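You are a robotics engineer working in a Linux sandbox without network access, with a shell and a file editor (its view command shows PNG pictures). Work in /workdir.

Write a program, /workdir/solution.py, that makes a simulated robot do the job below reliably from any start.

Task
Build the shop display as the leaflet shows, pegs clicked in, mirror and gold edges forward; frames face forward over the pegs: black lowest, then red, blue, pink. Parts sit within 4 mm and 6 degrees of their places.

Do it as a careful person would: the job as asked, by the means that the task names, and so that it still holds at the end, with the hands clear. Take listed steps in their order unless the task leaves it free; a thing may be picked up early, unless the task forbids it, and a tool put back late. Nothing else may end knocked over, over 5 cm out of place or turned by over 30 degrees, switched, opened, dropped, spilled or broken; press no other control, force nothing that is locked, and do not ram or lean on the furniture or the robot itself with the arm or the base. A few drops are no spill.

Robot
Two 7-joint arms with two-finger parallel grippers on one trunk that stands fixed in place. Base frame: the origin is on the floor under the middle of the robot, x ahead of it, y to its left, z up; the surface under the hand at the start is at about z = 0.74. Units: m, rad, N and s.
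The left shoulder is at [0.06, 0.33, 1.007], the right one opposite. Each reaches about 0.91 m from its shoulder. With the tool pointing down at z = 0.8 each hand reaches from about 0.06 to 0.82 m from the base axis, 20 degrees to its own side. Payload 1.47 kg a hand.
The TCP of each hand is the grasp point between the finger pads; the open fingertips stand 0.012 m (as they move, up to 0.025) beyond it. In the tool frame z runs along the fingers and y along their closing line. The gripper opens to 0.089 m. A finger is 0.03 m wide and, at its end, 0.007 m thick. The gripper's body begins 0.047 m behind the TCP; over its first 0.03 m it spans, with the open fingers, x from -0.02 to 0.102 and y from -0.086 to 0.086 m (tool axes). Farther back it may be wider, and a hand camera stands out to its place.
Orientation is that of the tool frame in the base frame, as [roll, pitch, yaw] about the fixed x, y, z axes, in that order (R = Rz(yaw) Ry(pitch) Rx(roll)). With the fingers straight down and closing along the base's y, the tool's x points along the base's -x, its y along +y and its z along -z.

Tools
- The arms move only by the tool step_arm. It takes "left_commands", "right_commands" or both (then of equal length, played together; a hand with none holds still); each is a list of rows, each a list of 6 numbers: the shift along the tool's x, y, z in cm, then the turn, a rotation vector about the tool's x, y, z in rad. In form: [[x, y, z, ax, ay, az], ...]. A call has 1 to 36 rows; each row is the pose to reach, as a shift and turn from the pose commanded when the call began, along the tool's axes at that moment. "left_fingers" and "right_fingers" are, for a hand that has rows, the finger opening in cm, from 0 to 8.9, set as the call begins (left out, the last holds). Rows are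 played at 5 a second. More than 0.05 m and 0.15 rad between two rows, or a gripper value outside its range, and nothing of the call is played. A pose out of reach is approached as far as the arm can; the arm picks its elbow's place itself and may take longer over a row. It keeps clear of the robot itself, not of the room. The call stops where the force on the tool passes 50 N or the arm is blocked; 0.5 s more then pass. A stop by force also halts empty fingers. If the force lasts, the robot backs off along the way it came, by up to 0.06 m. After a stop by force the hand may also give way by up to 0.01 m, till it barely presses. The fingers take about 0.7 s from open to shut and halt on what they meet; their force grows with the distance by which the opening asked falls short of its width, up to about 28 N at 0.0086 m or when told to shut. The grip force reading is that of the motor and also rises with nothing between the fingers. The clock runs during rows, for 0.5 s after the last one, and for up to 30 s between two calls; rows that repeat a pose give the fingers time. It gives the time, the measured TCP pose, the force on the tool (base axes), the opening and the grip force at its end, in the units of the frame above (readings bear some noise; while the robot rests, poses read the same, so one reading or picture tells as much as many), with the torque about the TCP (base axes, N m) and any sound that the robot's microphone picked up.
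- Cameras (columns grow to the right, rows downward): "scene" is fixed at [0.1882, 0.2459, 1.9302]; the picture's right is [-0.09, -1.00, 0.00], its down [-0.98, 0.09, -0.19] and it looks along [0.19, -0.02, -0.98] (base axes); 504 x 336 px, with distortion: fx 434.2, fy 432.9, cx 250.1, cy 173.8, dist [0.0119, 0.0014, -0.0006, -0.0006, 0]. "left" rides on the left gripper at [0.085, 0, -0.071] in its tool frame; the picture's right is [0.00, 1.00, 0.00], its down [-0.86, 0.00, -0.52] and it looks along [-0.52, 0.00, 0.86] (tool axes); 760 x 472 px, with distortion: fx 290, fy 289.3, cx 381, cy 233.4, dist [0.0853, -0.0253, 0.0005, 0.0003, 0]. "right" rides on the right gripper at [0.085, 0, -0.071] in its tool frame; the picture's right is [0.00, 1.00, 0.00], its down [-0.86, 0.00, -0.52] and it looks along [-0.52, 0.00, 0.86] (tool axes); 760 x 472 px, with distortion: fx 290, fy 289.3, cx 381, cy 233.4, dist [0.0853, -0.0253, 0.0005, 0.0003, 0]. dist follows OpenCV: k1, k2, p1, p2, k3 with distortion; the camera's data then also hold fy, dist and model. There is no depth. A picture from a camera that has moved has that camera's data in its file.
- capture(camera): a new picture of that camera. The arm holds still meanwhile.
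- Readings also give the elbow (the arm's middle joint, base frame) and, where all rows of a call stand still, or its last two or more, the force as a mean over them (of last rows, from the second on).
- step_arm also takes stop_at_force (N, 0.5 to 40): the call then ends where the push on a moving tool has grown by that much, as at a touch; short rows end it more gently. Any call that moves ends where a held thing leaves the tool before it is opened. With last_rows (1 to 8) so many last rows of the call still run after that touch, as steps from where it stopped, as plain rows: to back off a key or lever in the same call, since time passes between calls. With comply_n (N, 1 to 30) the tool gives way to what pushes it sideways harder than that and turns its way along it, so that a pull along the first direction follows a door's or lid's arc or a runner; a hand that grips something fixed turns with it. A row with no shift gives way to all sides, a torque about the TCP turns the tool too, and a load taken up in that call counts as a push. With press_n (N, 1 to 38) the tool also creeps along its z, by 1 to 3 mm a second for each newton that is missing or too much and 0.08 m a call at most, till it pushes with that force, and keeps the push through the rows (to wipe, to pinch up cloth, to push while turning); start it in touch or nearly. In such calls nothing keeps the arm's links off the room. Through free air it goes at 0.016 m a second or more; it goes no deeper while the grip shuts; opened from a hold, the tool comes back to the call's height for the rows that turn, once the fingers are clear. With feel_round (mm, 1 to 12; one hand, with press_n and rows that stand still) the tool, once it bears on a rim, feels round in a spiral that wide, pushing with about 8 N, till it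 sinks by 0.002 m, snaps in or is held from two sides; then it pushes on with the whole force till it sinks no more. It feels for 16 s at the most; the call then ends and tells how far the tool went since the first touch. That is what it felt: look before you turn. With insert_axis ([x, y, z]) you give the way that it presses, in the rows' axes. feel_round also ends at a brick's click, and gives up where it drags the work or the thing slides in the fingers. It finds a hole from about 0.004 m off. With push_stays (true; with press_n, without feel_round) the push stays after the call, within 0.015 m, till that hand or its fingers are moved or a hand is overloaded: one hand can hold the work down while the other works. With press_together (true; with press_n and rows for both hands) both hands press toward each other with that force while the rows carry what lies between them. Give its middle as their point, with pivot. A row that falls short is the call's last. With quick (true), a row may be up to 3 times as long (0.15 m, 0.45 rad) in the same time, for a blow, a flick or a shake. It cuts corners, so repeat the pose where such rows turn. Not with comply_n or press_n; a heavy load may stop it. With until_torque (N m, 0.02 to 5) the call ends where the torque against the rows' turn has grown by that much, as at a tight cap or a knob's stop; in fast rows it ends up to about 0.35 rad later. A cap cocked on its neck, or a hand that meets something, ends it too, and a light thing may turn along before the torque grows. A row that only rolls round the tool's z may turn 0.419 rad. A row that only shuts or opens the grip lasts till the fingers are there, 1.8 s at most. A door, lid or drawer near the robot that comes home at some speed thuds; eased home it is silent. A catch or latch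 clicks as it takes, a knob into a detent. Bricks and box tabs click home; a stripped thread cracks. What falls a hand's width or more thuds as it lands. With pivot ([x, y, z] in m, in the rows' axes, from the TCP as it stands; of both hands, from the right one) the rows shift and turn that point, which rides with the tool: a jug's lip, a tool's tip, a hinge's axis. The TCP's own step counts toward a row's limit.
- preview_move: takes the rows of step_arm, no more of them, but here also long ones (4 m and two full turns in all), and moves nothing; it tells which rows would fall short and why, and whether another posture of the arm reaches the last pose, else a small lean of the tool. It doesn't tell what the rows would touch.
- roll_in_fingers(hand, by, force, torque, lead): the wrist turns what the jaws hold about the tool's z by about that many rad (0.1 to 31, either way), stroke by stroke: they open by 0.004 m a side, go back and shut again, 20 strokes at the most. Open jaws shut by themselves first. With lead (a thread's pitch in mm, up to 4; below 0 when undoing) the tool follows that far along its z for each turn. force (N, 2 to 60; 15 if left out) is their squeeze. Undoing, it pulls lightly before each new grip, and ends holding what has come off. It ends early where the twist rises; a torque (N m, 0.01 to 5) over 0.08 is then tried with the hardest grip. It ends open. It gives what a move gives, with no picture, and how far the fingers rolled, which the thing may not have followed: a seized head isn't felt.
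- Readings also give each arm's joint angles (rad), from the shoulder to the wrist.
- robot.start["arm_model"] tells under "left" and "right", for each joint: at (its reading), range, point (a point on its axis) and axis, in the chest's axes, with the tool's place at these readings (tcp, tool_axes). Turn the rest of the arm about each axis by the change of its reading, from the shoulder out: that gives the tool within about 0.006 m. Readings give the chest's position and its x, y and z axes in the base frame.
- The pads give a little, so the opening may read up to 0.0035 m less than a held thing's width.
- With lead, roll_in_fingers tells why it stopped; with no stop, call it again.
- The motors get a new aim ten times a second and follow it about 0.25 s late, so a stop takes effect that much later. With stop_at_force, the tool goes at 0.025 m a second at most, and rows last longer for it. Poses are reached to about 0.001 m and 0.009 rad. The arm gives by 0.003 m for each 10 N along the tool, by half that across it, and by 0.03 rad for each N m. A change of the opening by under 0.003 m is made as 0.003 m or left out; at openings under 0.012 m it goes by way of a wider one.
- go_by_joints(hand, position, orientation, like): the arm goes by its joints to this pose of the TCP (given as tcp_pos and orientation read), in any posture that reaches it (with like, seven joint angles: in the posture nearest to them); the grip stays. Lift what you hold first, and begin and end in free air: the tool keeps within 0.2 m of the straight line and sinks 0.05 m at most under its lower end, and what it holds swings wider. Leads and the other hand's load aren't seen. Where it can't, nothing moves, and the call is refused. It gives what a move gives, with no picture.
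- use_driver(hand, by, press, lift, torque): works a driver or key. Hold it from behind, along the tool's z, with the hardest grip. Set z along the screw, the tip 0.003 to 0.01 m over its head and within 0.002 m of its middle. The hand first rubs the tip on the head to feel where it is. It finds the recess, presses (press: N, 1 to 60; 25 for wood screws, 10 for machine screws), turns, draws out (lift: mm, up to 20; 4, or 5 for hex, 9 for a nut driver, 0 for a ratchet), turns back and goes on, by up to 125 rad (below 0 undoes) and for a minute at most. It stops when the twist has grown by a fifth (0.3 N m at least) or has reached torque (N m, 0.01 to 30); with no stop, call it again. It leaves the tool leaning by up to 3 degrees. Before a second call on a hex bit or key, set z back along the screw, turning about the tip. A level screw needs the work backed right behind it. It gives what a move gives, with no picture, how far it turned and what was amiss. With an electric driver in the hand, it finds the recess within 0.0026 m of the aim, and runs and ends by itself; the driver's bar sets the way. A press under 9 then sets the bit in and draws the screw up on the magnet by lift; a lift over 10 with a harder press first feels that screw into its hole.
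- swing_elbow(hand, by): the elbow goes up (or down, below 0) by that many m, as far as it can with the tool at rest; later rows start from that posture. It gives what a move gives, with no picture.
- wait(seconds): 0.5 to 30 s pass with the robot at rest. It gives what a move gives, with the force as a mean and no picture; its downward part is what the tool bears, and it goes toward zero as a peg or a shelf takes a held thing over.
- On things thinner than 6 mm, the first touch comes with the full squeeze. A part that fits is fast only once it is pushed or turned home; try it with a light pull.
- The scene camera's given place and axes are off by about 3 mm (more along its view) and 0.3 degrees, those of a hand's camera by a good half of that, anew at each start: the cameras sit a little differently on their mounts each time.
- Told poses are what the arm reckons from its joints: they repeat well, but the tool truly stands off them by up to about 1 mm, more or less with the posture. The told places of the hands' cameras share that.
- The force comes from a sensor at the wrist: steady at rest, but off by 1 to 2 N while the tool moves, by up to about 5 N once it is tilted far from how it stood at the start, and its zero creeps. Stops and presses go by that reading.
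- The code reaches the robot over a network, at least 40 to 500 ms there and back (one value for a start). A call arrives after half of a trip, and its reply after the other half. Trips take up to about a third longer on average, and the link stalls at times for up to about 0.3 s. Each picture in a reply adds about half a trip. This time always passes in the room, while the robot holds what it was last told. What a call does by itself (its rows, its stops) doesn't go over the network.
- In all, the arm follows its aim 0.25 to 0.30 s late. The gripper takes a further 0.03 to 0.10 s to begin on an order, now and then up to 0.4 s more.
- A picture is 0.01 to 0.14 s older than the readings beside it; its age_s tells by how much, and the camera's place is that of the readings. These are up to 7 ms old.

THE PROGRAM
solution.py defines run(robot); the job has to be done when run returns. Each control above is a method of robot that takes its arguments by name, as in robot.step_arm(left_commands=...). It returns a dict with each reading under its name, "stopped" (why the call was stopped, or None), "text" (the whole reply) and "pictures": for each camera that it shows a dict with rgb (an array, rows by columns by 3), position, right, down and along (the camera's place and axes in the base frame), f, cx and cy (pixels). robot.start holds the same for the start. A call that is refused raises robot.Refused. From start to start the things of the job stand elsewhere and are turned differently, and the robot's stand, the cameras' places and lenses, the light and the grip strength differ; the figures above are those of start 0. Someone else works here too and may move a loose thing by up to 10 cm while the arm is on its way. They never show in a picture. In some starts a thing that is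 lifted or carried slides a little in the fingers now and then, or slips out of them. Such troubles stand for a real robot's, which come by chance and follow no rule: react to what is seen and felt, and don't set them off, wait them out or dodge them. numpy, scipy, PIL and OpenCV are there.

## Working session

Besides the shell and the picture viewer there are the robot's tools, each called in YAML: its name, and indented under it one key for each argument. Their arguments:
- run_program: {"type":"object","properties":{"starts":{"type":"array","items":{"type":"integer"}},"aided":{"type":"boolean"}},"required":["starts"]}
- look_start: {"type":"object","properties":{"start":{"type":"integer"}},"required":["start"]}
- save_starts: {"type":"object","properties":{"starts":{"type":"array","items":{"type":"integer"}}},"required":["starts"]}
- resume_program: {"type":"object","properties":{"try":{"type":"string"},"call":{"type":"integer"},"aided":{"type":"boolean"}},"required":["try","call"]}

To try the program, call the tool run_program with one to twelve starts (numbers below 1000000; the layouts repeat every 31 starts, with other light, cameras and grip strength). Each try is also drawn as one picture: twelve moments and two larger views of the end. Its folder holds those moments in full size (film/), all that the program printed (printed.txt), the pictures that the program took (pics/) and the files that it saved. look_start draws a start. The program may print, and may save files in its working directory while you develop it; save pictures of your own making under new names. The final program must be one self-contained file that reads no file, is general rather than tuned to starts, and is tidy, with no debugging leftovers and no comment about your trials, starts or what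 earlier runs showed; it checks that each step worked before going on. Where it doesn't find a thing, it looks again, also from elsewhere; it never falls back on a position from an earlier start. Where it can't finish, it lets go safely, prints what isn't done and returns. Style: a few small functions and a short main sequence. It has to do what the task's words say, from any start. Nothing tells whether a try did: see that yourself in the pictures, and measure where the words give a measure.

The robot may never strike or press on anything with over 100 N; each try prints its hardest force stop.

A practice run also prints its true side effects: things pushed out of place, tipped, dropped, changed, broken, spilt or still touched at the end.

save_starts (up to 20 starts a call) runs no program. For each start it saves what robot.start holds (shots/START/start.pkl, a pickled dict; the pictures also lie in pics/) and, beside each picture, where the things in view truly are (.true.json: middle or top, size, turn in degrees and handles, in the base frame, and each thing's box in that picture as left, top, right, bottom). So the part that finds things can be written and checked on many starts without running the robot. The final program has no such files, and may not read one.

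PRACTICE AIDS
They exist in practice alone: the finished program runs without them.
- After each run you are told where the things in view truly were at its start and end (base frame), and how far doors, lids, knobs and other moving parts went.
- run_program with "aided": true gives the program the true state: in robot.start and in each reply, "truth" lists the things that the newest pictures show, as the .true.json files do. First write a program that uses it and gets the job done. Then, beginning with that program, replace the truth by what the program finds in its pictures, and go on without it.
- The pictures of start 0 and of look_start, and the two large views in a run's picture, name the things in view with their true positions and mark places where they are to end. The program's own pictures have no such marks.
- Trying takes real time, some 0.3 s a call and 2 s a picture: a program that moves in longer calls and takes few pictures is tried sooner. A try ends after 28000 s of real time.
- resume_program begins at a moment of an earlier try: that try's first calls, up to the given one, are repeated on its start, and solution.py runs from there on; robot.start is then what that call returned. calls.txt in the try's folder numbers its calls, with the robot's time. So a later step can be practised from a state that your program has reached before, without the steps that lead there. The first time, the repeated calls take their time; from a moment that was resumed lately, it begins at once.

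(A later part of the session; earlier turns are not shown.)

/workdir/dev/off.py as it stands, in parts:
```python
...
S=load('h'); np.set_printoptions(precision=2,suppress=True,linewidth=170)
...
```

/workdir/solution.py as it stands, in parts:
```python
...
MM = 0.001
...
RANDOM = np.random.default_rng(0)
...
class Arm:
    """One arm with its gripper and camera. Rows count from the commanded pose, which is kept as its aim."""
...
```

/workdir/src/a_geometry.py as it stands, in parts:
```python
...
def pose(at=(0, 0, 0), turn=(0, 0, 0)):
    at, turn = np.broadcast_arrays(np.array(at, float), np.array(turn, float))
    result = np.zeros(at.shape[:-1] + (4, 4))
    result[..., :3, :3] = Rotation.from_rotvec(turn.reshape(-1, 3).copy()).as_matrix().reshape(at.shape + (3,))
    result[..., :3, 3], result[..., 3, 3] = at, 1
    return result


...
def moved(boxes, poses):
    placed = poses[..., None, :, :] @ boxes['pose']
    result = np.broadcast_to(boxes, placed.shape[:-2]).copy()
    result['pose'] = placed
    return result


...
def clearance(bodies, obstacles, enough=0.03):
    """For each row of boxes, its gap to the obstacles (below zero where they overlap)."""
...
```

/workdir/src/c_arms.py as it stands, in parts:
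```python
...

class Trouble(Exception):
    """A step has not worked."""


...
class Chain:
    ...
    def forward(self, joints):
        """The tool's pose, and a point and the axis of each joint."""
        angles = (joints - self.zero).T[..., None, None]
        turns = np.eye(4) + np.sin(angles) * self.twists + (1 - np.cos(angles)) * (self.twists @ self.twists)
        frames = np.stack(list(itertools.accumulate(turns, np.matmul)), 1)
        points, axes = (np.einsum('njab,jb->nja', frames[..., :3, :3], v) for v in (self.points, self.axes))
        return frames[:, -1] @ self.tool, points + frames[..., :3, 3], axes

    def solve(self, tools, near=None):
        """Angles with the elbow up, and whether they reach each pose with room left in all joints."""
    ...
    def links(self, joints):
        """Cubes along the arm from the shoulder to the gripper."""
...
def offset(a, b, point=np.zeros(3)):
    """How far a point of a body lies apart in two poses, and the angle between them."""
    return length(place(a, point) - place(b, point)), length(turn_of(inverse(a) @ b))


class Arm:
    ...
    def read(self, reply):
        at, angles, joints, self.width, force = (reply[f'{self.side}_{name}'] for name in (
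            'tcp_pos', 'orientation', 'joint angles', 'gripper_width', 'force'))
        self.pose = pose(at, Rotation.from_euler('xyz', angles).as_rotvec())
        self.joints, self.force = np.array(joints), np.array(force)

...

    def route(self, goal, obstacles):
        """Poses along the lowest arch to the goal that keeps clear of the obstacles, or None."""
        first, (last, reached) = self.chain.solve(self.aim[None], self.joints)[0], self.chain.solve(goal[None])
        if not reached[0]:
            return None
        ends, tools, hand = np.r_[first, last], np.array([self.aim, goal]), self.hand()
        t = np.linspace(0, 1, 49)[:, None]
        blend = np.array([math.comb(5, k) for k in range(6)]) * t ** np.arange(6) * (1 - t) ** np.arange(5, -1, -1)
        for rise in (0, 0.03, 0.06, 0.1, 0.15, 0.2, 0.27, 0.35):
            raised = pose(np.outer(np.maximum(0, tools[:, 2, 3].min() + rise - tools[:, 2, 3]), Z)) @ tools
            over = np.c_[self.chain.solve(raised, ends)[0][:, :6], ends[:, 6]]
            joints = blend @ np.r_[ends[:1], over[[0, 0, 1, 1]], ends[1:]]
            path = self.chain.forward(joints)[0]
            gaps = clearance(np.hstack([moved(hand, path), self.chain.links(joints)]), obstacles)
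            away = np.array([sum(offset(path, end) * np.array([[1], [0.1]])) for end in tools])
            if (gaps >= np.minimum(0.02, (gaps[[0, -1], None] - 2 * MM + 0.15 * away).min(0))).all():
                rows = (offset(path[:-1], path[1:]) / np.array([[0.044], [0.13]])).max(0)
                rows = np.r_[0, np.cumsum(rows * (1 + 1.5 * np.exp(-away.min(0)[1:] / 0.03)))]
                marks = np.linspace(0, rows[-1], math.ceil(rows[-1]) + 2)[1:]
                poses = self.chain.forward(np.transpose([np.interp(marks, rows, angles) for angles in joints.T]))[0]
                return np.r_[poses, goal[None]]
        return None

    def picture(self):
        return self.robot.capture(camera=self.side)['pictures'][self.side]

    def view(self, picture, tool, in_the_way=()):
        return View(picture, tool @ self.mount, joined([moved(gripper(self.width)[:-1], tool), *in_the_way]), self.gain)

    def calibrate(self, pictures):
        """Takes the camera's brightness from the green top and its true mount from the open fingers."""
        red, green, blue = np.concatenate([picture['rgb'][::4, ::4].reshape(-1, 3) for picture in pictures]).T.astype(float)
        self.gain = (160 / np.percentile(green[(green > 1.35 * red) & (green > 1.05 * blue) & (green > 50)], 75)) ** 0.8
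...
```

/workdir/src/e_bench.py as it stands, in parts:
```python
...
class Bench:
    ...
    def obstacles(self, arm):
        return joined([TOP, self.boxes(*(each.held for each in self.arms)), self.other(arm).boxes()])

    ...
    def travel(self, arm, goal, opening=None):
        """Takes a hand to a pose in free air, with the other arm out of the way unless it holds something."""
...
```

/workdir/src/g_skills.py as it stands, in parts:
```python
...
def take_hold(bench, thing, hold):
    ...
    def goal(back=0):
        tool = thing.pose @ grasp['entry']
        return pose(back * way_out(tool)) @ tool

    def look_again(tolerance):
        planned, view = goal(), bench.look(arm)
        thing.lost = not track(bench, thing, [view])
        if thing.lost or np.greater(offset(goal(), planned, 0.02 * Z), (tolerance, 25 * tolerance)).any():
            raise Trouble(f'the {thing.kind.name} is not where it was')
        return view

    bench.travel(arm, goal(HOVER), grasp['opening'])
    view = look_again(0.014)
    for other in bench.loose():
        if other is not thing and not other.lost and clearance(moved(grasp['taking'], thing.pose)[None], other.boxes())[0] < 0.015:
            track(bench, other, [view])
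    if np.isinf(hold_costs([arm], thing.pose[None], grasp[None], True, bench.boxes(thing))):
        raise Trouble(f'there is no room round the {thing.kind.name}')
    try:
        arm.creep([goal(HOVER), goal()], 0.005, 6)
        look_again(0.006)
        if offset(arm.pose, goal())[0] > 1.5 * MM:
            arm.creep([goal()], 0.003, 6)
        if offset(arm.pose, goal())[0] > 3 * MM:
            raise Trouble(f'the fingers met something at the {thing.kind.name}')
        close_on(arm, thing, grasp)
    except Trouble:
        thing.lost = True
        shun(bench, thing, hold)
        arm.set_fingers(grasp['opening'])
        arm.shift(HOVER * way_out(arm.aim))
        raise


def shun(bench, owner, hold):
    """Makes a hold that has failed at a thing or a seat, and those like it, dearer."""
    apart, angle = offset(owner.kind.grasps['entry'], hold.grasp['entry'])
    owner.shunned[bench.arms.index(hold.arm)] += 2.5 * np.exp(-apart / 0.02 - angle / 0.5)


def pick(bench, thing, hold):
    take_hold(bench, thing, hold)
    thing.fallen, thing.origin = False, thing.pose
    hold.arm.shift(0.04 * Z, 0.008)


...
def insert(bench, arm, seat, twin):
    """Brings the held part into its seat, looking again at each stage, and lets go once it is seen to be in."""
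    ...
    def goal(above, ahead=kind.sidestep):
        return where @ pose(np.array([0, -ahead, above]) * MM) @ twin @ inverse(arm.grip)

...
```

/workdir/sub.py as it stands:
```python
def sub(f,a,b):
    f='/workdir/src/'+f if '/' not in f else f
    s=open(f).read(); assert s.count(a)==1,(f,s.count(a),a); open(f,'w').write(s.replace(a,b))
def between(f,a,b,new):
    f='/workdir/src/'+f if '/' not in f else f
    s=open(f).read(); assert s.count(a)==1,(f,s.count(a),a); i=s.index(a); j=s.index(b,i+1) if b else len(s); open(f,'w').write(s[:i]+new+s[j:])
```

```bash
cd /workdir && cat dev/dry.py dev/both.sh dv.py sub.py dev/off.py dev/topview.py; cat /tmp/m.py; ls dev view runs | head -150; nproc; free -g
```

```text
# dry run: exact kinematics, perception that confirms what is believed
import sys; sys.path.insert(0,'/workdir'); sys.path.insert(0,'/workdir/dev')
L=list(map(int,sys.argv[1:])); sys.argv=['x']; from off import *; import traceback
from scipy.spatial.transform import Rotation
class Mock:
    def __init__(m,B): m.B=B; m.t=0; m.pics=0; m.next_width=None; m.state={a.side:[a.aim.copy(),a.joints.copy(),0.089] for a in B.arms}
    def reply(m,text=''):
        r=dict(stopped=None,text=text)
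        for s,(T,q,w) in m.state.items(): r.update({s+'_tcp_pos':T[:3,3],s+'_orientation':Rotation.from_matrix(T[:3,:3]).as_euler('xyz'),s+'_joint angles':q,s+'_gripper_width':w,s+'_force':np.zeros(3)})
        return r
    def step_arm(m,**k):
        for a in m.B.arms:
            rows=k.get(a.side+'_commands')
            if rows is None: continue
            st=m.state[a.side]; rows=np.array(rows); P=st[0]@S.pose(rows[:,:3]/100,rows[:,3:]); assert len(rows)<=36
            d,an=S.offset(np.r_[st[0][None],P[:-1]],P); assert d.max()<0.0501 and an.max()<0.1501,(d.max(),an.max())
            q,ok=a.chain.solve(P[-1:]); 
            if not ok[0]: print('  unreachable?',P[-1,:3,3])
            st[0],st[1]=P[-1],q[0]; m.t+=len(rows)*0.2+0.8
            f=k.get(a.side+'_fingers')
            if f is not None: st[2]=f/100 if f>0 else m.next_width if m.next_width else st[2] if a.held else 0
        return m.reply('heard: snap' if k.get('stop_at_force',0)>17 else '')
LOG=[]
def note(name):
    f=getattr(S,name)
    def g(*a):
        t=[x for x in a if isinstance(x,(S.Thing,S.Seat))]; LOG.append(dict(set_aside='ASIDE:',unblock='UNBLOCK:',draw_display='DRAW',put_down='put',hand_over='H',insert='',seek='SEEK:')[name]+(t[0].kind.name[:3] if t else ''))
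        if name=='draw_display': B=a[0]; LOG[-1]+=str(((B.site-B.plinth.pose)[:2,3]*1000).round())+f'{np.degrees(S.turn_of(B.site@S.inverse(B.plinth.pose))[2]):.0f}'
        return f(*a)
    setattr(S,name,g)
for n in 'set_aside unblock draw_display put_down hand_over insert'.split(): note(n)
co=S.close_on
def close_on(arm,thing,grasp):
    arm.robot.next_width=grasp['width']
    try: co(arm,thing,grasp)
    finally: arm.robot.next_width=None
S.close_on=close_on
def look(B,arm): arm.robot.pics+=1; return types.SimpleNamespace(camera=arm.pose@arm.mount)
S.Bench.look=look; S.overview=lambda B:[]; S.survey=lambda B,v:None
S.refit=lambda shape,views,others,starts,play,roam:S.Fit(starts[0],90,100); S.fit=lambda shape,views,others,start,play:S.Fit(start,90,100)
def seek(B,t):
    sp=S.free_spots(B,t,t.kind.resting[0],B.boxes(t),50); t.pose=sp[np.argmin(sp[:,0,3]+abs(sp[:,1,3]))]; t.lost=False; LOG.append('SEEK:'+t.kind.name[:3])
S.seek=seek; S.print=lambda *a:LOG.append('['+' '.join(map(str,a))+']')
Bench=S.Bench
for s in L:
    S.Bench=Bench; B=scene(s); m=Mock(B); LOG.clear(); t0=time.time()
    for a in B.arms: a.robot=m
    class F:
        travel=Bench.travel
        def __new__(c,r): return B
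    S.Bench=F
    try: S.run(m)
    except Exception: traceback.print_exc()
    print(f'{s:2d}',' '.join(LOG),f'robot {m.t:.0f}s pics {m.pics} cpu {time.time()-t0:.0f}s',flush=True)
#!/bin/bash
# both.sh script starts...
s=$1; shift; a=(); b=(); k=0
for x in "$@"; do if ((k++%2)); then b+=($x); else a+=($x); fi; done
export OMP_NUM_THREADS=1
python $s ${a[@]} > /tmp/s0.txt 2>&1 & python $s ${b[@]} > /tmp/s1.txt 2>&1; wait; cat /tmp/s0.txt /tmp/s1.txt
# dev helpers: load the source parts as one module, truth poses, overlays
import glob, numpy as np, cv2, math, types, sys
def load(upto='z'):
    m = types.ModuleType('sol'); sys.modules['sol'] = m
    for f in sorted(glob.glob('/workdir/src/*.py')):
        if f.split('/')[-1][0] <= upto: exec(compile(open(f).read(), f, 'exec'), m.__dict__)
    return m
def true_pose(S, t):
    n = t['name']; yaw = math.radians(t['yaw']); c = np.array(t['centre'], float)
    for key, shape, off in (('plinth', S.PLINTH, 0), ('side', S.PANEL, -math.pi / 2), ('shelf', S.SHELF, 0), ('mirror', S.MIRROR, 0), ('header', S.HEADER, 0), ('plate', S.PLATE, 0)):
        if key in n:
            T = S.pose(turn=[0, 0, yaw + off]); T[:3, 3] = c - T[:3, :3] @ shape.centre
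            T[2, 3] = t['foot_top_z'][0]
            return key, shape, T
    if 'frame' in n: return 'frame', S.FRAMES['blue'], S.pose([c[0], c[1], t['foot_top_z'][0]], [0, 0, yaw])
    if 'peg' in n:
        T = S.pose(turn=[0, 0, yaw]) @ S.pose(turn=[0, math.radians(t['tilt']), 0]); T[:3, 3] = c + [0, 0, 0.0005] - T[:3, :3] @ S.PEG.centre
        return 'peg', S.PEG, T
def green_level(pics):
    c = np.concatenate([p['rgb'][::4, ::4].reshape(-1, 3) for p in pics]).astype(float)
    m = (c[:, 1] > 1.35 * c[:, 0]) & (c[:, 1] > 1.05 * c[:, 2]) & (c[:, 1] > 60)
    return np.percentile(c[m, 1], 75)
def cam_pose(S, p): return S.pose_of(p['right'], p['down'], p['along'], p['position'])
def overlay(S, v, items, others=None, sc=2, reach=3):
    im = cv2.resize(v.rgb[:, :, ::-1].copy(), None, fx=sc, fy=sc, interpolation=cv2.INTER_CUBIC)
    pt = lambda u: tuple(np.round(((u + 0.5) * sc - 0.5) * 16).astype(int))
    for shape, T in items:
        o = S.Outline(v, shape, T, S.joined([]) if others is None else others)
        if len(o.at) < 1: continue
        seen, clear = o.measure(T, reach); px = v.project(S.place(T, o.at))[0]
        for a, b, c in zip(px, seen, clear):
            cv2.circle(im, pt(a), 16, (0, 255, 255) if c > 0.3 else (0, 0, 255), -1, cv2.LINE_AA, 4)
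            if c > 0.3: cv2.line(im, pt(a), pt(b), (255, 0, 255), 1, cv2.LINE_AA, 4)
    return im[::-1, ::-1].copy()
def survey_views(S, s, which=slice(2, None)):
    import pickle; from data import survey
    st = pickle.load(open(f'/workdir/shots/{s}/start.pkl', 'rb')); P = survey(s); cal = {}
    for c in ('left', 'right'):
        T = S.pose(st[c + '_tcp_pos'], S.Rotation.from_euler('xyz', st[c + '_orientation']).as_rotvec())
        m = S.inverse(T) @ cam_pose(S, st['pictures'][c]); pics = [p for k, p in P[2:] if k == c]; g = (160 / green_level(pics)) ** 0.8
        cal[c] = m, S.calibrated(m, [S.View(p, m, S.joined([]), g) for p in pics[:3]], 0.0888), g
    def view(c, p, w=0.0888):
        m, mm, g = cal[c]; tool = cam_pose(S, p) @ S.inverse(m)
        v = S.View(p, tool @ mm, S.moved(S.gripper(w)[:-1], tool), g); v.tool = tool; return v
    return [view(c, p) for c, p in P[which]], view
def sub(f,a,b):
    f='/workdir/src/'+f if '/' not in f else f
    s=open(f).read(); assert s.count(a)==1,(f,s.count(a),a); open(f,'w').write(s.replace(a,b))
def between(f,a,b,new):
    f='/workdir/src/'+f if '/' not in f else f
    s=open(f).read(); assert s.count(a)==1,(f,s.count(a),a); i=s.index(a); j=s.index(b,i+1) if b else len(s); open(f,'w').write(s[:i]+new+s[j:])
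# offline planner test with perfect perception
import sys; sys.path.insert(0,'/workdir')
from dv import *; from truth import things; import time,pickle
S=load('h'); np.set_printoptions(precision=2,suppress=True,linewidth=170)
def scene(s):
    class R: start=pickle.load(open(f'/workdir/shots/{s}/start.pkl','rb'))
    B=S.Bench(R); B.outline,L=pickle.load(open(f'/workdir/view/sv{s}.pkl','rb'))
    B.outline=cv2.convexHull(np.r_[B.outline,B.outline-[0.75,0]*(B.outline[:,:1]>B.outline[:,0].max()-0.05)].astype('f4'))[:,0]
    kinds={**S.KINDS,**{k.name:k for g in S.STOCK for k,_ in g}}
    B.things=[S.Thing(kinds[n],p,l) for n,p,l in L]; B.seats[0].thing=B.things[0]
    TT=[true_pose(S,t) for t in things(s)]
    for t in B.things:
        if t.lost:
            key=[k for k in('header','frame','peg') if k in t.kind.name]
            for kk,_,T in TT:
                if [kk]==key and min(np.linalg.norm(o.centre()-S.place(T,t.kind.shape.centre)) for o in B.things if not o.lost and key[0] in o.kind.name or o is B.things[0])>0.016:
                    t.pose=S.settled(t.kind,T); t.lost=False; break
    for a in B.arms: a.aim=a.pose=a.home; a.joints=a.chain.solve(a.home[None])[0][0]
    return B
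def desc(t,p):
    g=p.first.grasp; z=(t.pose@g['entry'])[2,2]
    return f"{p.first.arm.side[0]}{'~' if abs(g['entry']-g['tool']).max()>1e-6 else ''}{np.degrees(np.arccos(np.clip(-z,-1,1))):.0f}"+('A' if p.spot is not None else 'H' if p.second else '')+f":{p.cost:.0f}"
if __name__=='__main__':
  for s in map(int,sys.argv[1:]):
    B=scene(s); line=f'{s:2d}'; t0=time.time()
    for seat in B.seats[1:]:
        C=sorted([t for t in B.loose() if t.kind is seat.kind],key=lambda t:(t.lost,t.pose[0,3])); out=''
        st=S.Seating(B,seat,B.boxes(*C)); t=C[0]
        for k in range(3):
            for t in C:
                p=S.Plan() if t.lost else S.best_plan(B,t,st)
                if p.first: break
            else:
                t=C[0]; free=np.isfinite(S.pick_costs(B,t,S.box('grey',1,1,1))).any()
                out+='?' if t.lost else 'SEAT!' if np.isinf(st.costs).all() else 'PLAN!' if np.isfinite(S.pick_costs(B,t,B.boxes(t))).any() else 'BLOCK!' if free else 'FAR!'; break
            out+=desc(t,p)+'>'*(p.spot is not None)
            if p.spot is None: break
            t.pose=p.spot; C=[t]
        seat.thing=t; t.lost=False; B.note(B.plinth,B.plinth.pose); line+=f' {seat.kind.name[:2].upper()} {out}'
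    print(line,f'{time.time()-t0:.0f}s',flush=True)
import numpy as np, cv2
COL=dict(wood=(90,160,210),navy=(110,50,30),white=(235,235,235),gold=(0,200,255),grey=(150,150,150),teal=(170,170,0),red=(30,30,220),black=(0,0,0),blue=(255,80,0),pink=(200,160,255),purple=(160,40,130),card=(60,130,190),shade=(40,40,40),glass=(90,90,90),table=(0,0,0))
def top(S,B,label='',extra=None,k=520):
    im=np.full((int(0.85*k),int(1.25*k),3),60,np.uint8)
    px=lambda p:np.rint(np.c_[(0.8-p[:,1])*k,(1.02-p[:,0])*k]).astype(np.int32)
    cv2.fillConvexPoly(im,px(B.outline),(120,160,90))
    for y,in ((0.33,),(-0.33,)): cv2.circle(im,tuple(map(int,px(np.array([[0.06,y]]))[0])),int(0.72*k),(100,130,80),1)
    bx=B.boxes() if extra is None else S.joined([B.boxes(),extra])
    C=S.corners(bx)
    for i in np.argsort(C[...,2].max(1)): cv2.fillConvexPoly(im,cv2.convexHull(px(C[i])),COL[str(bx['paint'][i])])
    cv2.putText(im,str(label),(4,20),0,0.7,(0,255,255),2)
    return im
import sys; sys.path.insert(0,'/workdir'); sys.path.insert(0,'/workdir/dev')
L=list(map(int,sys.argv[1:])); sys.argv=['x']; from off import *; from topview import top; from mont import mont
mont([top(S,scene(s),s) for s in L],3,'view/a.png')
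dev:
both.sh
dry.py
kin.py
lib0.py
lib1.py
off.py
sv.py
t1.py
t2.py
t3.py
t4.py
t5.py
t6.py
t7.py
t8.py
topview.py

runs:
002_start1
004_start6
005_start6
006_start6
007_start6
008_start0
008_start2
008_start4
008_start6
009_start1
009_start10
009_start11
009_start15
009_start17
009_start2
009_start25
009_start27
009_start3
009_start6
009_start7
009_start9
010_start0
010_start12
010_start13
010_start14
010_start16
010_start21
010_start28
010_start30
010_start4
010_start5
010_start6
010_start8
011_start14
011_start18
011_start19
011_start20
011_start21
011_start22
011_start23
011_start24
011_start26
011_start29
011_start4
012_start0
012_start1
012_start2
012_start4
013_start0
013_start1

view:
a.png
b.png
c.png
m1.png
m2.png
m3.png
sv0.pkl
sv1.pkl
sv10.pkl
sv11.pkl
sv12.pkl
sv13.pkl
sv14.pkl
sv15.pkl
sv16.pkl
sv17.pkl
sv18.pkl
sv19.pkl
sv2.pkl
sv20.pkl
sv21.pkl
sv22.pkl
sv23.pkl
sv24.pkl
sv25.pkl
sv26.pkl
sv27.pkl
sv28.pkl
sv29.pkl
sv3.pkl
sv30.pkl
sv4.pkl
sv5.pkl
sv6.pkl
sv7.pkl
sv8.pkl
sv9.pkl
2
               total        used        free      shared  buff/cache   available
Mem:               3           0           3           0           0           3
Swap:              0           0           0
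```

```bash
cd /workdir && OMP_NUM_THREADS=1 python /tmp/m.py 1 2 3 5 16 11
```

```text
Traceback (most recent call last):
  File "/tmp/m.py", line 3, in <module>
    mont([top(S,scene(s),s) for s in L],3,'view/a.png')
                ~~~~~^^^
  File "/workdir/dev/off.py", line 17, in scene
    t.pose=S.settled(t.kind,T); t.lost=False; break
           ~~~~~~~~~^^^^^^^^^^
TypeError: settled() missing 1 required positional argument: 'where'
```

View /workdir/view/a.png

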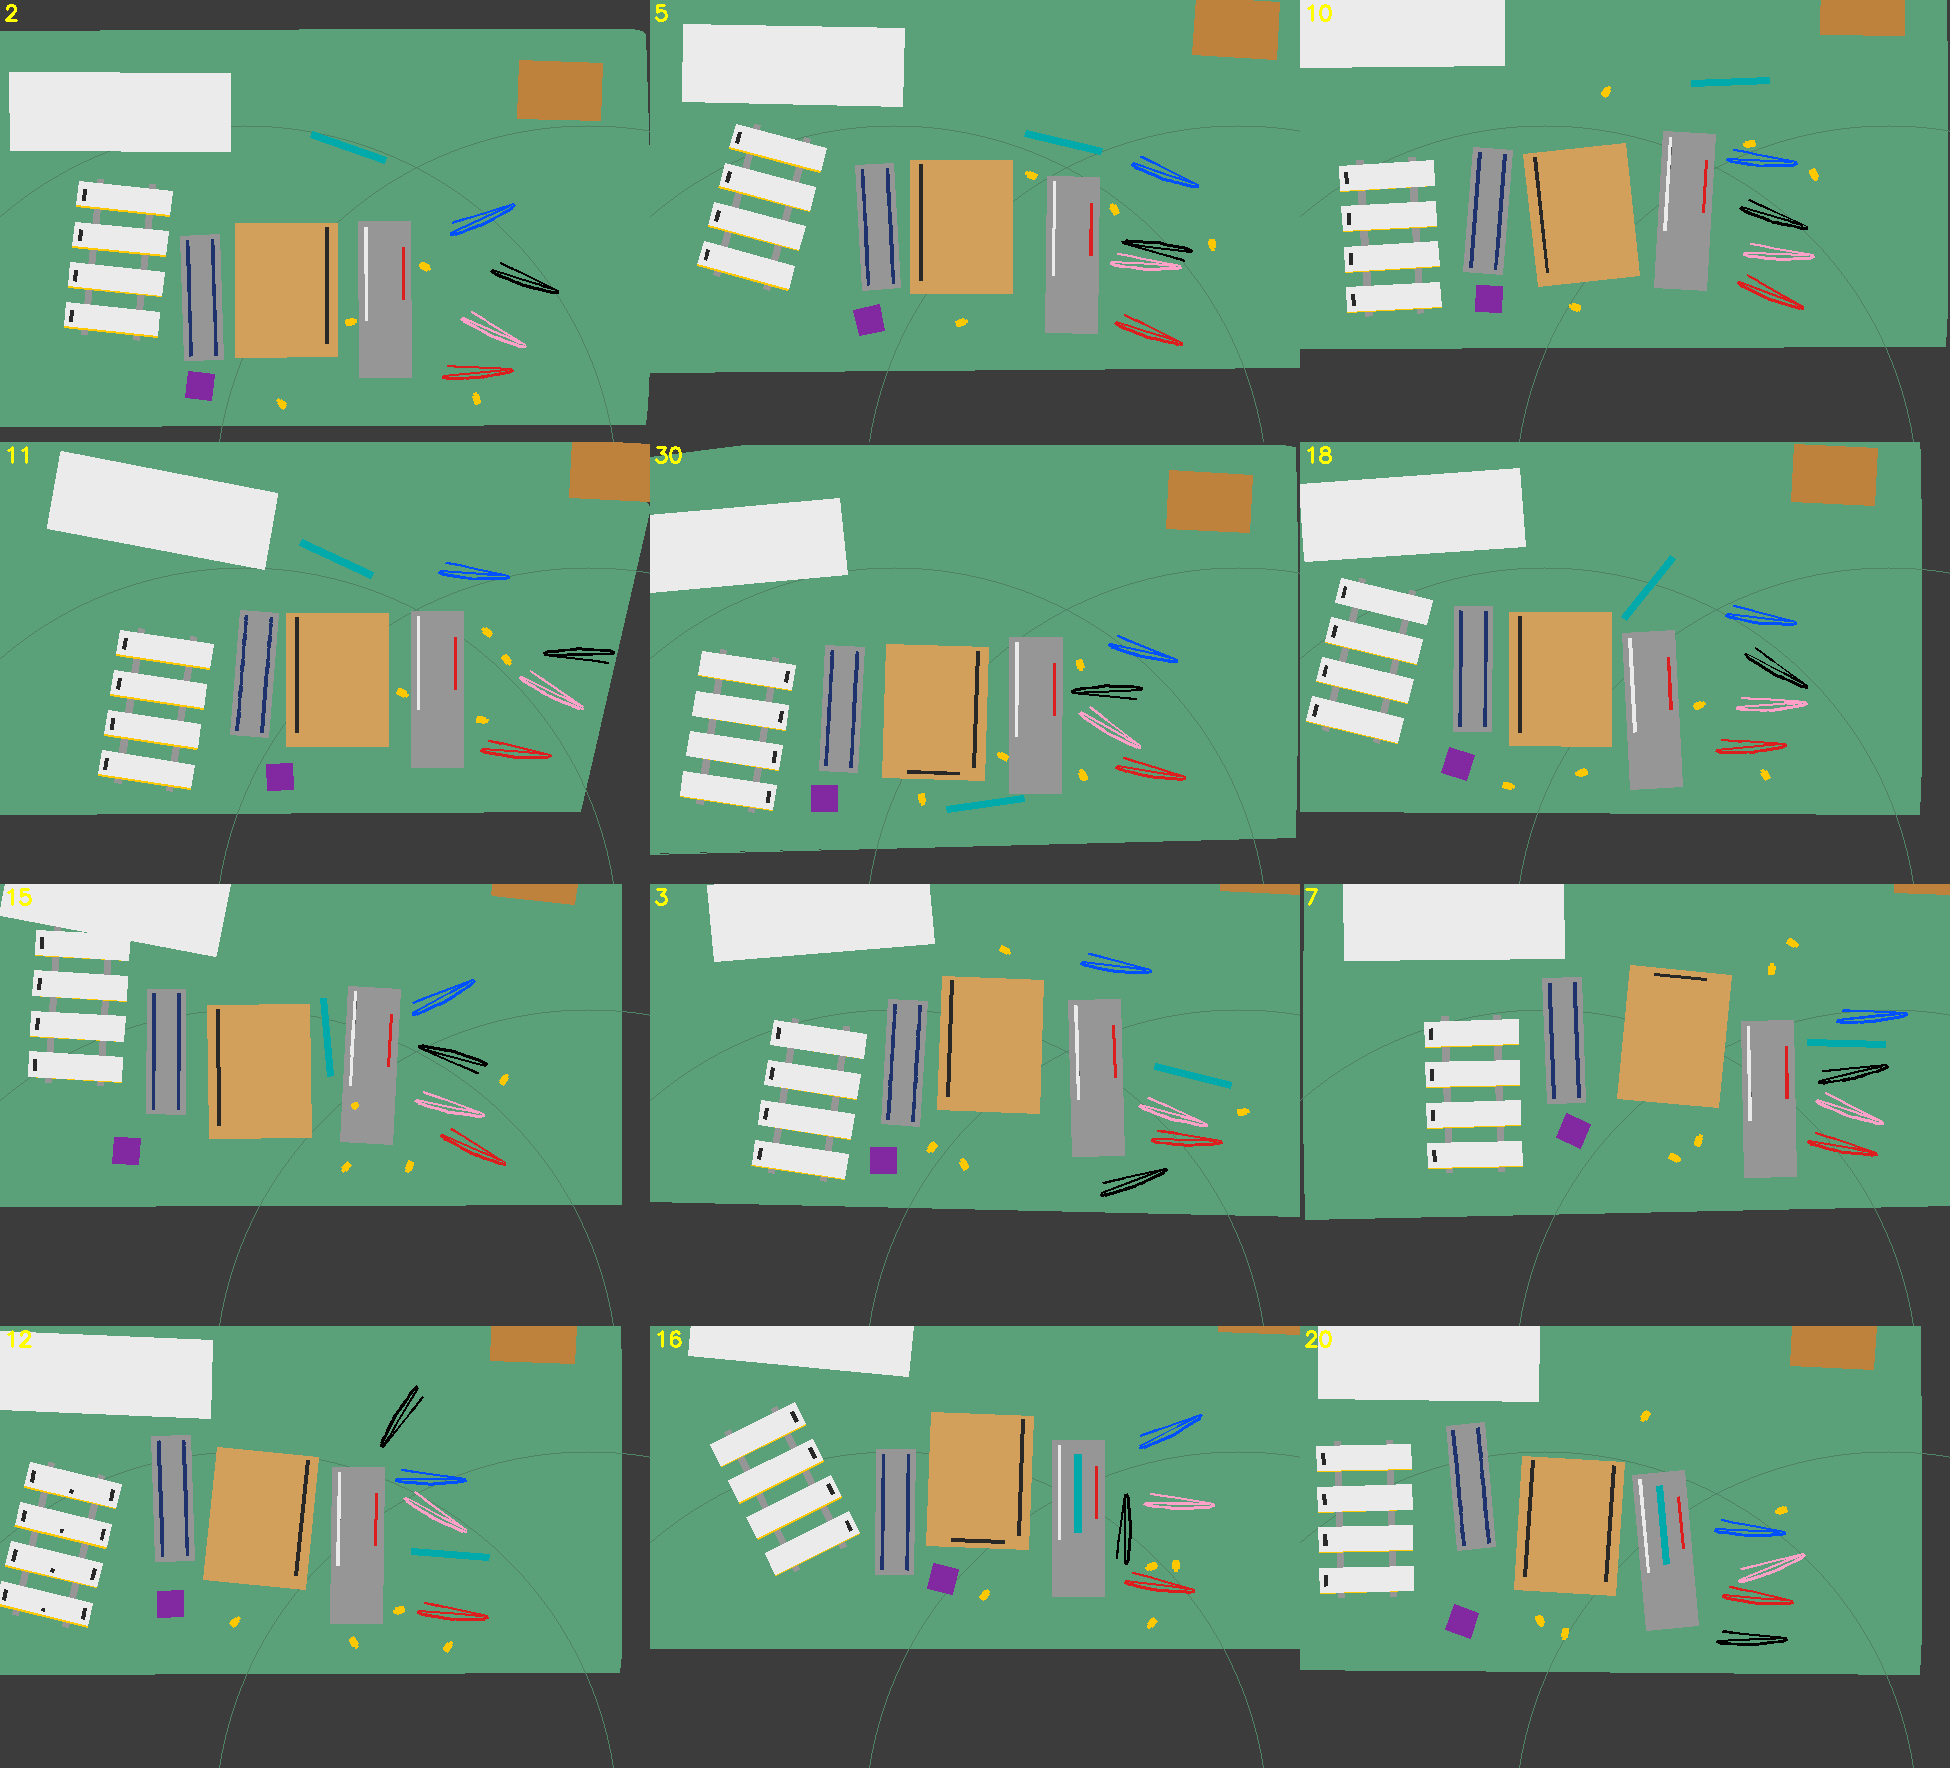

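```bash
cd /workdir && sed -i 's/S.settled(t.kind,T)/S.settled(B,t,T)/' dev/off.py && cat > /tmp/dr.py <<'E'
import sys; sys.path.insert(0,'/workdir'); sys.path.insert(0,'/workdir/dev')
src=open('/workdir/dev/dry.py').read()
pre,post=src.split("Bench=S.Bench\n")
exec(pre)
orig=S.Arm.route
def route(self,goal,obstacles):
    r=orig(self,goal,obstacles)
    if r is None:
        first,(last,reached)=self.chain.solve(self.aim[None],self.joints)[0],self.chain.solve(goal[None])
        print('NO ROUTE',self.side,self.held and self.held.kind.name,'from',self.aim[:3,3],'to',goal[:3,3],'reached',reached,'q0',first,'q1',last)
        if reached[0]:
            ends,tools,hand=np.r_[first,last],np.array([self.aim,goal]),self.hand()
            t=np.linspace(0,1,49)[:,None]
            blend=np.array([math.comb(5,k) for k in range(6)])*t**np.arange(6)*(1-t)**np.arange(5,-1,-1)
            for rise in (0.1,0.2,0.35):
                raised=S.pose(np.outer(np.maximum(0,tools[:,2,3].min()+rise-tools[:,2,3]),S.Z))@tools
                over=np.c_[self.chain.solve(raised,ends)[0][:,:6],ends[:,6]]
                joints=blend@np.r_[ends[:1],over[[0,0,1,1]],ends[1:]]
                path=self.chain.forward(joints)[0]
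                bodies=np.hstack([S.moved(hand,path),self.chain.links(joints)])
                gaps=S.clearance(bodies,obstacles)
                away=np.array([sum(S.offset(path,end)*np.array([[1],[0.1]])) for end in tools])
                need=np.minimum(0.02,(gaps[[0,-1],None]-0.002+0.15*away).min(0)); k=np.argmin(gaps-need)
                each=S.clearance(bodies[k][:,None],obstacles); j=each.argmin(); o=S.clearance(obstacles[:,None],bodies[k][[j]]).argmin()
                print('   rise',rise,'ends',gaps[[0,-1]]*1000,'k',k,'gap',round(gaps[k]*1000,1),'need',round(need[k]*1000,1),'away',away[:,k],'body',j,len(hand),'obs',obstacles[o]['paint'],obstacles[o]['pose'][:3,3])
    return r
S.Arm.route=route
exec("Bench=S.Bench\n"+post)
E
OMP_NUM_THREADS=1 timeout 500 python /tmp/dr.py 1 2>&1 | cut -c1-260 | head -70
```

```text
NO ROUTE left side panel from [0.62 0.36 0.87] to [0.5  0.05 0.87] reached [ True] q0 [[ 0.53  0.28 -0.57  2.19  0.33  0.34 -0.18]] q1 [[ 1.23  0.14 -0.63  2.33 -0.29  0.37  0.77]]
   rise 0.1 ends [27.   25.88] k 12 gap -4.4 need 20.0 away [0.1  0.31] body 16 24 obs navy [0.68 0.32 0.86]
   rise 0.2 ends [27.   25.88] k 7 gap 3.7 need 20.0 away [0.13 0.33] body 21 24 obs navy [0.72 0.32 0.88]
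   rise 0.35 ends [27.   25.88] k 4 gap 11.6 need 20.0 away [0.14 0.36] body 16 24 obs navy [0.72 0.32 0.88]
NO ROUTE left mirror from [ 0.64 -0.    0.88] to [0.58 0.08 1.02] reached [ True] q0 [[ 0.76  0.8  -0.39  1.17  0.3   1.22  0.38]] q1 [[ 0.88  0.41 -0.57  1.42  0.22  1.38 -1.36]]
   rise 0.1 ends [25.58 26.  ] k 18 gap -5.3 need 20.0 away [0.16 0.2 ] body 13 16 obs navy [0.57 0.05 0.89]
   rise 0.2 ends [25.58 26.  ] k 12 gap 0.2 need 20.0 away [0.12 0.24] body 13 16 obs white [0.55 0.13 0.87]
   rise 0.35 ends [25.58 26.  ] k 4 gap -11.3 need 20.0 away [0.94 0.86] body 13 16 obs white [-0.04 -0.4   1.28]
NO ROUTE right blue frame from [ 0.66 -0.27  0.82] to [0.49 0.07 0.93] reached [ True] q0 [[ 0.12  0.8  -0.32  1.4   0.83  1.34 -2.26]] q1 [[ 1.14  0.26 -0.53  2.01  0.98  0.7  -1.54]]
   rise 0.1 ends [30.   15.44] k 28 gap -8.0 need 20.0 away [0.31 0.14] body 41 47 obs white [0.59 0.12 0.92]
   rise 0.2 ends [30.   15.44] k 26 gap -12.1 need 20.0 away [0.33 0.22] body 41 47 obs teal [0.59 0.12 0.99]
   rise 0.35 ends [30.   15.44] k 45 gap 19.7 need 20.0 away [0.45 0.09] body 9 47 obs teal [0.59 0.12 0.99]
NO ROUTE right blue frame from [ 0.66 -0.27  0.82] to [0.49 0.07 0.93] reached [ True] q0 [[ 0.12  0.8  -0.32  1.4   0.83  1.34  0.88]] q1 [[ 1.14  0.26 -0.53  2.01  0.98  0.7   1.6 ]]
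   rise 0.1 ends [30.  15.4] k 28 gap -8.0 need 20.0 away [0.31 0.14] body 41 47 obs white [0.59 0.12 0.92]
   rise 0.2 ends [30.  15.4] k 26 gap -12.1 need 20.0 away [0.33 0.22] body 41 47 obs teal [0.59 0.12 0.99]
   rise 0.35 ends [30.  15.4] k 45 gap 19.7 need 20.0 away [0.45 0.09] body 8 47 obs teal [0.59 0.12 0.99]
NO ROUTE right pink frame from [ 0.43 -0.26  0.81] to [0.54 0.06 0.95] reached [ True] q0 [[ 1.68 -0.91 -2.1   2.36  0.5   0.95 -2.38]] q1 [[ 0.87  0.4  -0.53  2.05  1.85  1.22 -2.34]]
   rise 0.1 ends [30.    5.23] k 30 gap -4.2 need 20.0 away [0.35 0.17] body 46 47 obs teal [0.59 0.12 0.99]
   rise 0.2 ends [30.    5.23] k 32 gap 8.1 need 20.0 away [0.38 0.15] body 46 47 obs teal [0.59 0.12 0.99]
   rise 0.35 ends [30.    5.23] k 44 gap 4.6 need 17.5 away [0.42 0.09] body 5 47 obs teal [0.59 0.12 0.99]
NO ROUTE right pink frame from [ 0.43 -0.26  0.81] to [0.54 0.06 0.95] reached [ True] q0 [[ 1.68 -0.91 -2.1   2.36  0.5   0.95 -2.38]] q1 [[ 0.87  0.4  -0.53  2.05  1.85  1.22 -2.34]]
   rise 0.1 ends [30.    5.23] k 30 gap -4.2 need 20.0 away [0.35 0.17] body 46 47 obs teal [0.59 0.12 0.99]
   rise 0.2 ends [30.    5.23] k 32 gap 8.1 need 20.0 away [0.38 0.15] body 46 47 obs teal [0.59 0.12 0.99]
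   rise 0.35 ends [30.    5.23] k 44 gap 4.6 need 17.5 away [0.42 0.09] body 5 47 obs teal [0.59 0.12 0.99]
NO ROUTE right pink frame from [ 0.43 -0.26  0.81] to [0.54 0.06 0.95] reached [ True] q0 [[ 1.68 -0.91 -2.1   2.36  0.5   0.95 -2.38]] q1 [[ 0.87  0.4  -0.53  2.05  1.85  1.22 -2.34]]
   rise 0.1 ends [30.    5.23] k 30 gap -4.2 need 20.0 away [0.35 0.17] body 46 47 obs teal [0.59 0.12 0.99]
   rise 0.2 ends [30.    5.23] k 32 gap 8.1 need 20.0 away [0.38 0.15] body 46 47 obs teal [0.59 0.12 0.99]
   rise 0.35 ends [30.    5.23] k 44 gap 4.6 need 17.5 away [0.42 0.09] body 5 47 obs teal [0.59 0.12 0.99]
NO ROUTE left pink frame from [ 0.47 -0.23  0.81] to [0.54 0.06 0.95] reached [ True] q0 [[ 1.53  1.06 -0.45  1.38 -1.17  1.03  2.29]] q1 [[ 1.1   1.14 -0.53  0.84 -0.58  2.04  2.08]]
   rise 0.1 ends [30.    5.28] k 33 gap -13.0 need 13.0 away [0.4  0.06] body 44 47 obs white [0.59 0.12 0.92]
   rise 0.2 ends [30.    5.28] k 31 gap -9.0 need 20.0 away [0.43 0.12] body 19 47 obs teal [0.59 0.12 0.99]
   rise 0.35 ends [30.    5.28] k 46 gap -22.7 need 15.5 away [0.53 0.08] body 9 47 obs teal [0.59 0.12 0.99]
NO ROUTE left pink frame from [ 0.47 -0.23  0.81] to [0.54 0.06 0.95] reached [ True] q0 [[ 1.53  1.06 -0.45  1.38 -1.17  1.03  2.29]] q1 [[ 1.1   1.14 -0.53  0.84 -0.58  2.04  2.08]]
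   rise 0.1 ends [30.    5.28] k 33 gap -13.0 need 13.0 away [0.4  0.06] body 44 47 obs white [0.59 0.12 0.92]
   rise 0.2 ends [30.    5.28] k 31 gap -9.0 need 20.0 away [0.43 0.12] body 19 47 obs teal [0.59 0.12 0.99]
   rise 0.35 ends [30.    5.28] k 46 gap -22.7 need 15.5 away [0.53 0.08] body 9 47 obs teal [0.59 0.12 0.99]
NO ROUTE left pink frame from [ 0.47 -0.23  0.81] to [0.54 0.06 0.95] reached [ True] q0 [[ 1.53  1.06 -0.45  1.38 -1.17  1.03  2.29]] q1 [[ 1.1   1.14 -0.53  0.84 -0.58  2.04  2.08]]
   rise 0.1 ends [30.    5.28] k 33 gap -13.0 need 13.0 away [0.4  0.06] body 44 47 obs white [0.59 0.12 0.92]
   rise 0.2 ends [30.    5.28] k 31 gap -9.0 need 20.0 away [0.43 0.12] body 19 47 obs teal [0.59 0.12 0.99]
   rise 0.35 ends [30.    5.28] k 46 gap -22.7 need 15.5 away [0.53 0.08] body 9 47 obs teal [0.59 0.12 0.99]
NO ROUTE left pink frame from [ 0.47 -0.23  0.81] to [0.54 0.06 0.95] reached [ True] q0 [[ 1.53  1.06 -0.45  1.38 -1.17  1.03  2.29]] q1 [[ 1.1   1.14 -0.53  0.84 -0.58  2.04  2.08]]
   rise 0.1 ends [30.    5.28] k 33 gap -13.0 need 13.0 away [0.4  0.06] body 44 47 obs white [0.59 0.12 0.92]
   rise 0.2 ends [30.    5.28] k 31 gap -9.0 need 20.0 away [0.43 0.12] body 19 47 obs teal [0.59 0.12 0.99]
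   rise 0.35 ends [30.    5.28] k 46 gap -22.7 need 15.5 away [0.53 0.08] body 9 47 obs teal [0.59 0.12 0.99]
NO ROUTE left pink frame from [ 0.58 -0.16  0.9 ] to [0.54 0.06 0.95] reached [ True] q0 [[ 1.02  0.61 -0.3   1.67  0.56  0.3   2.13]] q1 [[ 1.1   1.14 -0.53  0.84 -0.58  2.04 -1.06]]
   rise 0.1 ends [30.    5.25] k 32 gap -9.4 need 20.0 away [0.5  0.12] body 0 47 obs white [0.59 0.12 0.92]
   rise 0.2 ends [30.    5.25] k 33 gap -13.2 need 20.0 away [0.56 0.17] body 1 47 obs teal [0.59 0.12 0.99]
   rise 0.35 ends [30.    5.25] k 47 gap 9.4 need 20.0 away [0.66 0.23] body 12 47 obs teal [0.59 0.12 0.99]
NO ROUTE left pink frame from [0.68 0.7  0.89] to [0.54 0.06 0.95] reached [ True] q0 [[ 1.85 -1.07 -2.12  1.28 -0.35  0.87  1.58]] q1 [[ 1.1   1.14 -0.53  0.84 -0.58  2.04 -1.06]]
   rise 0.1 ends [30.    5.25] k 38 gap -1.5 need 20.0 away [0.93 0.14] body 46 47 obs teal [0.59 0.12 0.99]
   rise 0.2 ends [30.    5.25] k 42 gap 7.0 need 20.0 away [0.92 0.11] body 46 47 obs teal [0.59 0.12 0.99]
   rise 0.35 ends [30.    5.25] k 3 gap -55.1 need 20.0 away [0.18 0.94] body 26 47 obs table [0.6  0.   0.37]
NO ROUTE left pink frame from [0.68 0.7  0.89] to [0.54 0.06 0.95] reached [ True] q0 [[ 1.85 -1.07 -2.12  1.28 -0.35  0.87  1.58]] q1 [[ 1.1   1.14 -0.53  0.84 -0.58  2.04 -1.06]]
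   rise 0.1 ends [30.    5.25] k 38 gap -1.8 need 20.0 away [0.93 0.14] body 46 47 obs teal [0.59 0.12 0.99]
   rise 0.2 ends [30.    5.25] k 42 gap 6.9 need 19.9 away [0.92 0.11] body 46 47 obs teal [0.59 0.12 0.99]
   rise 0.35 ends [30.    5.25] k 3 gap -75.1 need 20.0 away [0.2  0.95] body 26 47 obs table [0.6  0.   0.37]
NO ROUTE left pink frame from [0.68 0.7  0.89] to [0.54 0.06 0.95] reached [ True] q0 [[ 1.85 -1.07 -2.12  1.28 -0.35  0.87  1.58]] q1 [[ 1.1   1.14 -0.53  0.84 -0.58  2.04 -1.06]]
   rise 0.1 ends [30.    5.25] k 38 gap -2.2 need 20.0 away [0.93 0.14] body 46 47 obs teal [0.59 0.12 0.99]
   rise 0.2 ends [30.    5.25] k 42 gap 6.8 need 19.9 away [0.92 0.11] body 46 47 obs teal [0.59 0.12 0.99]
   rise 0.35 ends [30.    5.25] k 3 gap -86.0 need 20.0 away [0.21 0.96] body 26 47 obs table [0.6  0.   0.37]
 1 sid [the left hand found no way] put sid sid she she she she H peg put H peg H peg put H peg mir [the left hand found no way] put mir hea nam bla red blu [the right hand found no way] put blu [the right hand found no way] put blu pin [the right hand found n
```

```bash
cd /workdir && cat > /tmp/e.py <<'E'
from sub import *
between('c_arms.py','    def route(self, goal, obstacles):','    def picture(self):','''    def route(self, goal, obstacles):
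        """Poses along a curve to the goal that keeps clear of the obstacles, or None.

        Ever higher arches are tried first. Then the best of them is bent at random, with less and less room demanded.
        """
        last, reached = self.chain.solve(goal[None])
        ends, hand = np.r_[self.chain.solve(self.aim[None], self.joints)[0], last], self.hand()
        guides, near = np.array([self.aim, goal])[[0, 0, 1, 1]], ends[[0, 0, 1, 1]]
        heights = guides[:, 2, 3] - guides[:, 2, 3].min()
        arches = [np.outer(np.maximum(0, rise - heights), Z) for rise in (0, 0.03, 0.06, 0.1, 0.15, 0.2, 0.27)]
        least, best = math.inf, None
        for ease in np.linspace(1, 0.3, 150) if reached[0] else ():
            shifts = arches.pop(0) if arches else best + RANDOM.normal(size=(4, 3)) * 0.05 * (RANDOM.random((4, 1)) < 0.6)
            joints = CURVE @ np.r_[ends[:1], np.c_[self.chain.solve(pose(shifts) @ guides, near)[0][:, :6], near[:, 6]], ends[1:]]
            path = self.chain.forward(joints)[0]
            gaps = clearance(np.hstack([moved(hand, path), self.chain.links(joints)]), obstacles)
            away = np.array([sum(offset(path, end) * np.array([[1], [0.1]])) for end in guides[1:3]])
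            lack, eased = (np.minimum(0.02 * k, (gaps[[0, -1], None] - 2 * MM + 0.15 * k * away).min(0)) - gaps for k in (1, ease))
            if eased.max() <= 0:
                return np.r_[self.paced(joints, path, away.min(0)), goal[None]]
            if np.maximum(0, lack).sum() < least:
                least, best = np.maximum(0, lack).sum(), shifts
        return None

    def paced(self, joints, path, away):
        """Poses along a path, as far apart as rows may be, but closer near its ends."""
        rows = (offset(path[:-1], path[1:]) / np.array([[0.044], [0.13]])).max(0)
        rows = np.r_[0, np.cumsum(rows * (1 + 1.5 * np.exp(-away[1:] / 0.03)))]
        marks = np.linspace(0, rows[-1], math.ceil(rows[-1]) + 2)[1:]
        return self.chain.forward(np.transpose([np.interp(marks, rows, angles) for angles in joints.T]))[0]

''')
sub('c_arms.py','''class Trouble(Exception):''','''CURVE = np.array([[math.comb(5, k) * t ** k * (1 - t) ** (5 - k) for k in range(6)] for t in np.linspace(0, 1, 49)])


class Trouble(Exception):''')
sub('g_skills.py','''    bench.travel(arm, goal(HOVER), grasp['opening'])
    view =''','''    shun(bench, thing, hold)
    bench.travel(arm, goal(HOVER), grasp['opening'])
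    view =''')
sub('g_skills.py','''        thing.lost = True
        shun(bench, thing, hold)
''','''        thing.lost = True
''')
sub('g_skills.py','''    """Makes a hold that has failed at a thing or a seat, and those like it, dearer."""''','''    """Makes a hold that is being tried at a thing or a seat, and those like it, dearer for the next time."""''')
sub('g_skills.py','''    thing.fallen, thing.origin = False, thing.pose
''','''    thing.fallen, thing.origin, thing.shunned = False, thing.pose, 0 * thing.shunned
''')
E
python /tmp/e.py && dev/both.sh dev/dry.py 1 3 0 4 6 8 9 | cut -c1-700
```

```text
 1 sid sid she she she she H peg put H peg H peg put H peg mir hea nam bla red blu pin [the display is built] robot 726s pics 121 cpu 29s
 0 sid sid she she she she put H peg H peg H peg H peg mir hea nam bla red blu pin [the display is built] robot 711s pics 117 cpu 21s
 6 SEEK:peg UNBLOCK:pin [the hands can not get at the pink frame] UNBLOCK:pin [the hands can not get at the pink frame] UNBLOCK:pin [the hands can not get at the pink frame] UNBLOCK:pin [the hands can not get at the pink frame] UNBLOCK:pin [the hands can not get at the pink frame] sid sid UNBLOCK:pin [the hands can not get at the pink frame] UNBLOCK:pin [the hands can not get at the pink frame] UNBLOCK:pin [the hands can not get at the pink frame] UNBLOCK:pin [the hands can not get at the pink frame] UNBLOCK:pin [the hands can not get at the pink frame] she she she she H peg H peg H peg H peg mir hea nam bla red blu UNBLOCK:pin [the hands can not get at the pink frame] UNBLOCK:pin [the hands
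 9 sid sid she she she she H peg H peg H peg put H peg mir hea nam bla red blu pin [the display is built] robot 696s pics 117 cpu 25s
 3 ASIDE:peg put ASIDE:peg put ASIDE:peg put sid sid DRAW[-141.   28.]0 she she she she H peg H peg put H peg H peg mir hea nam bla red blu pin [the display is built] robot 784s pics 132 cpu 106s
 4 sid sid she she she she H peg H peg put put H peg H peg mir hea nam bla red blu put pin [the display is built] robot 787s pics 125 cpu 30s
 8 sid sid DRAW[-34.  17.]0 she she she she H peg put H peg H peg H peg mir put hea nam bla red blu pin [the display is built] robot 783s pics 124 cpu 91s
```

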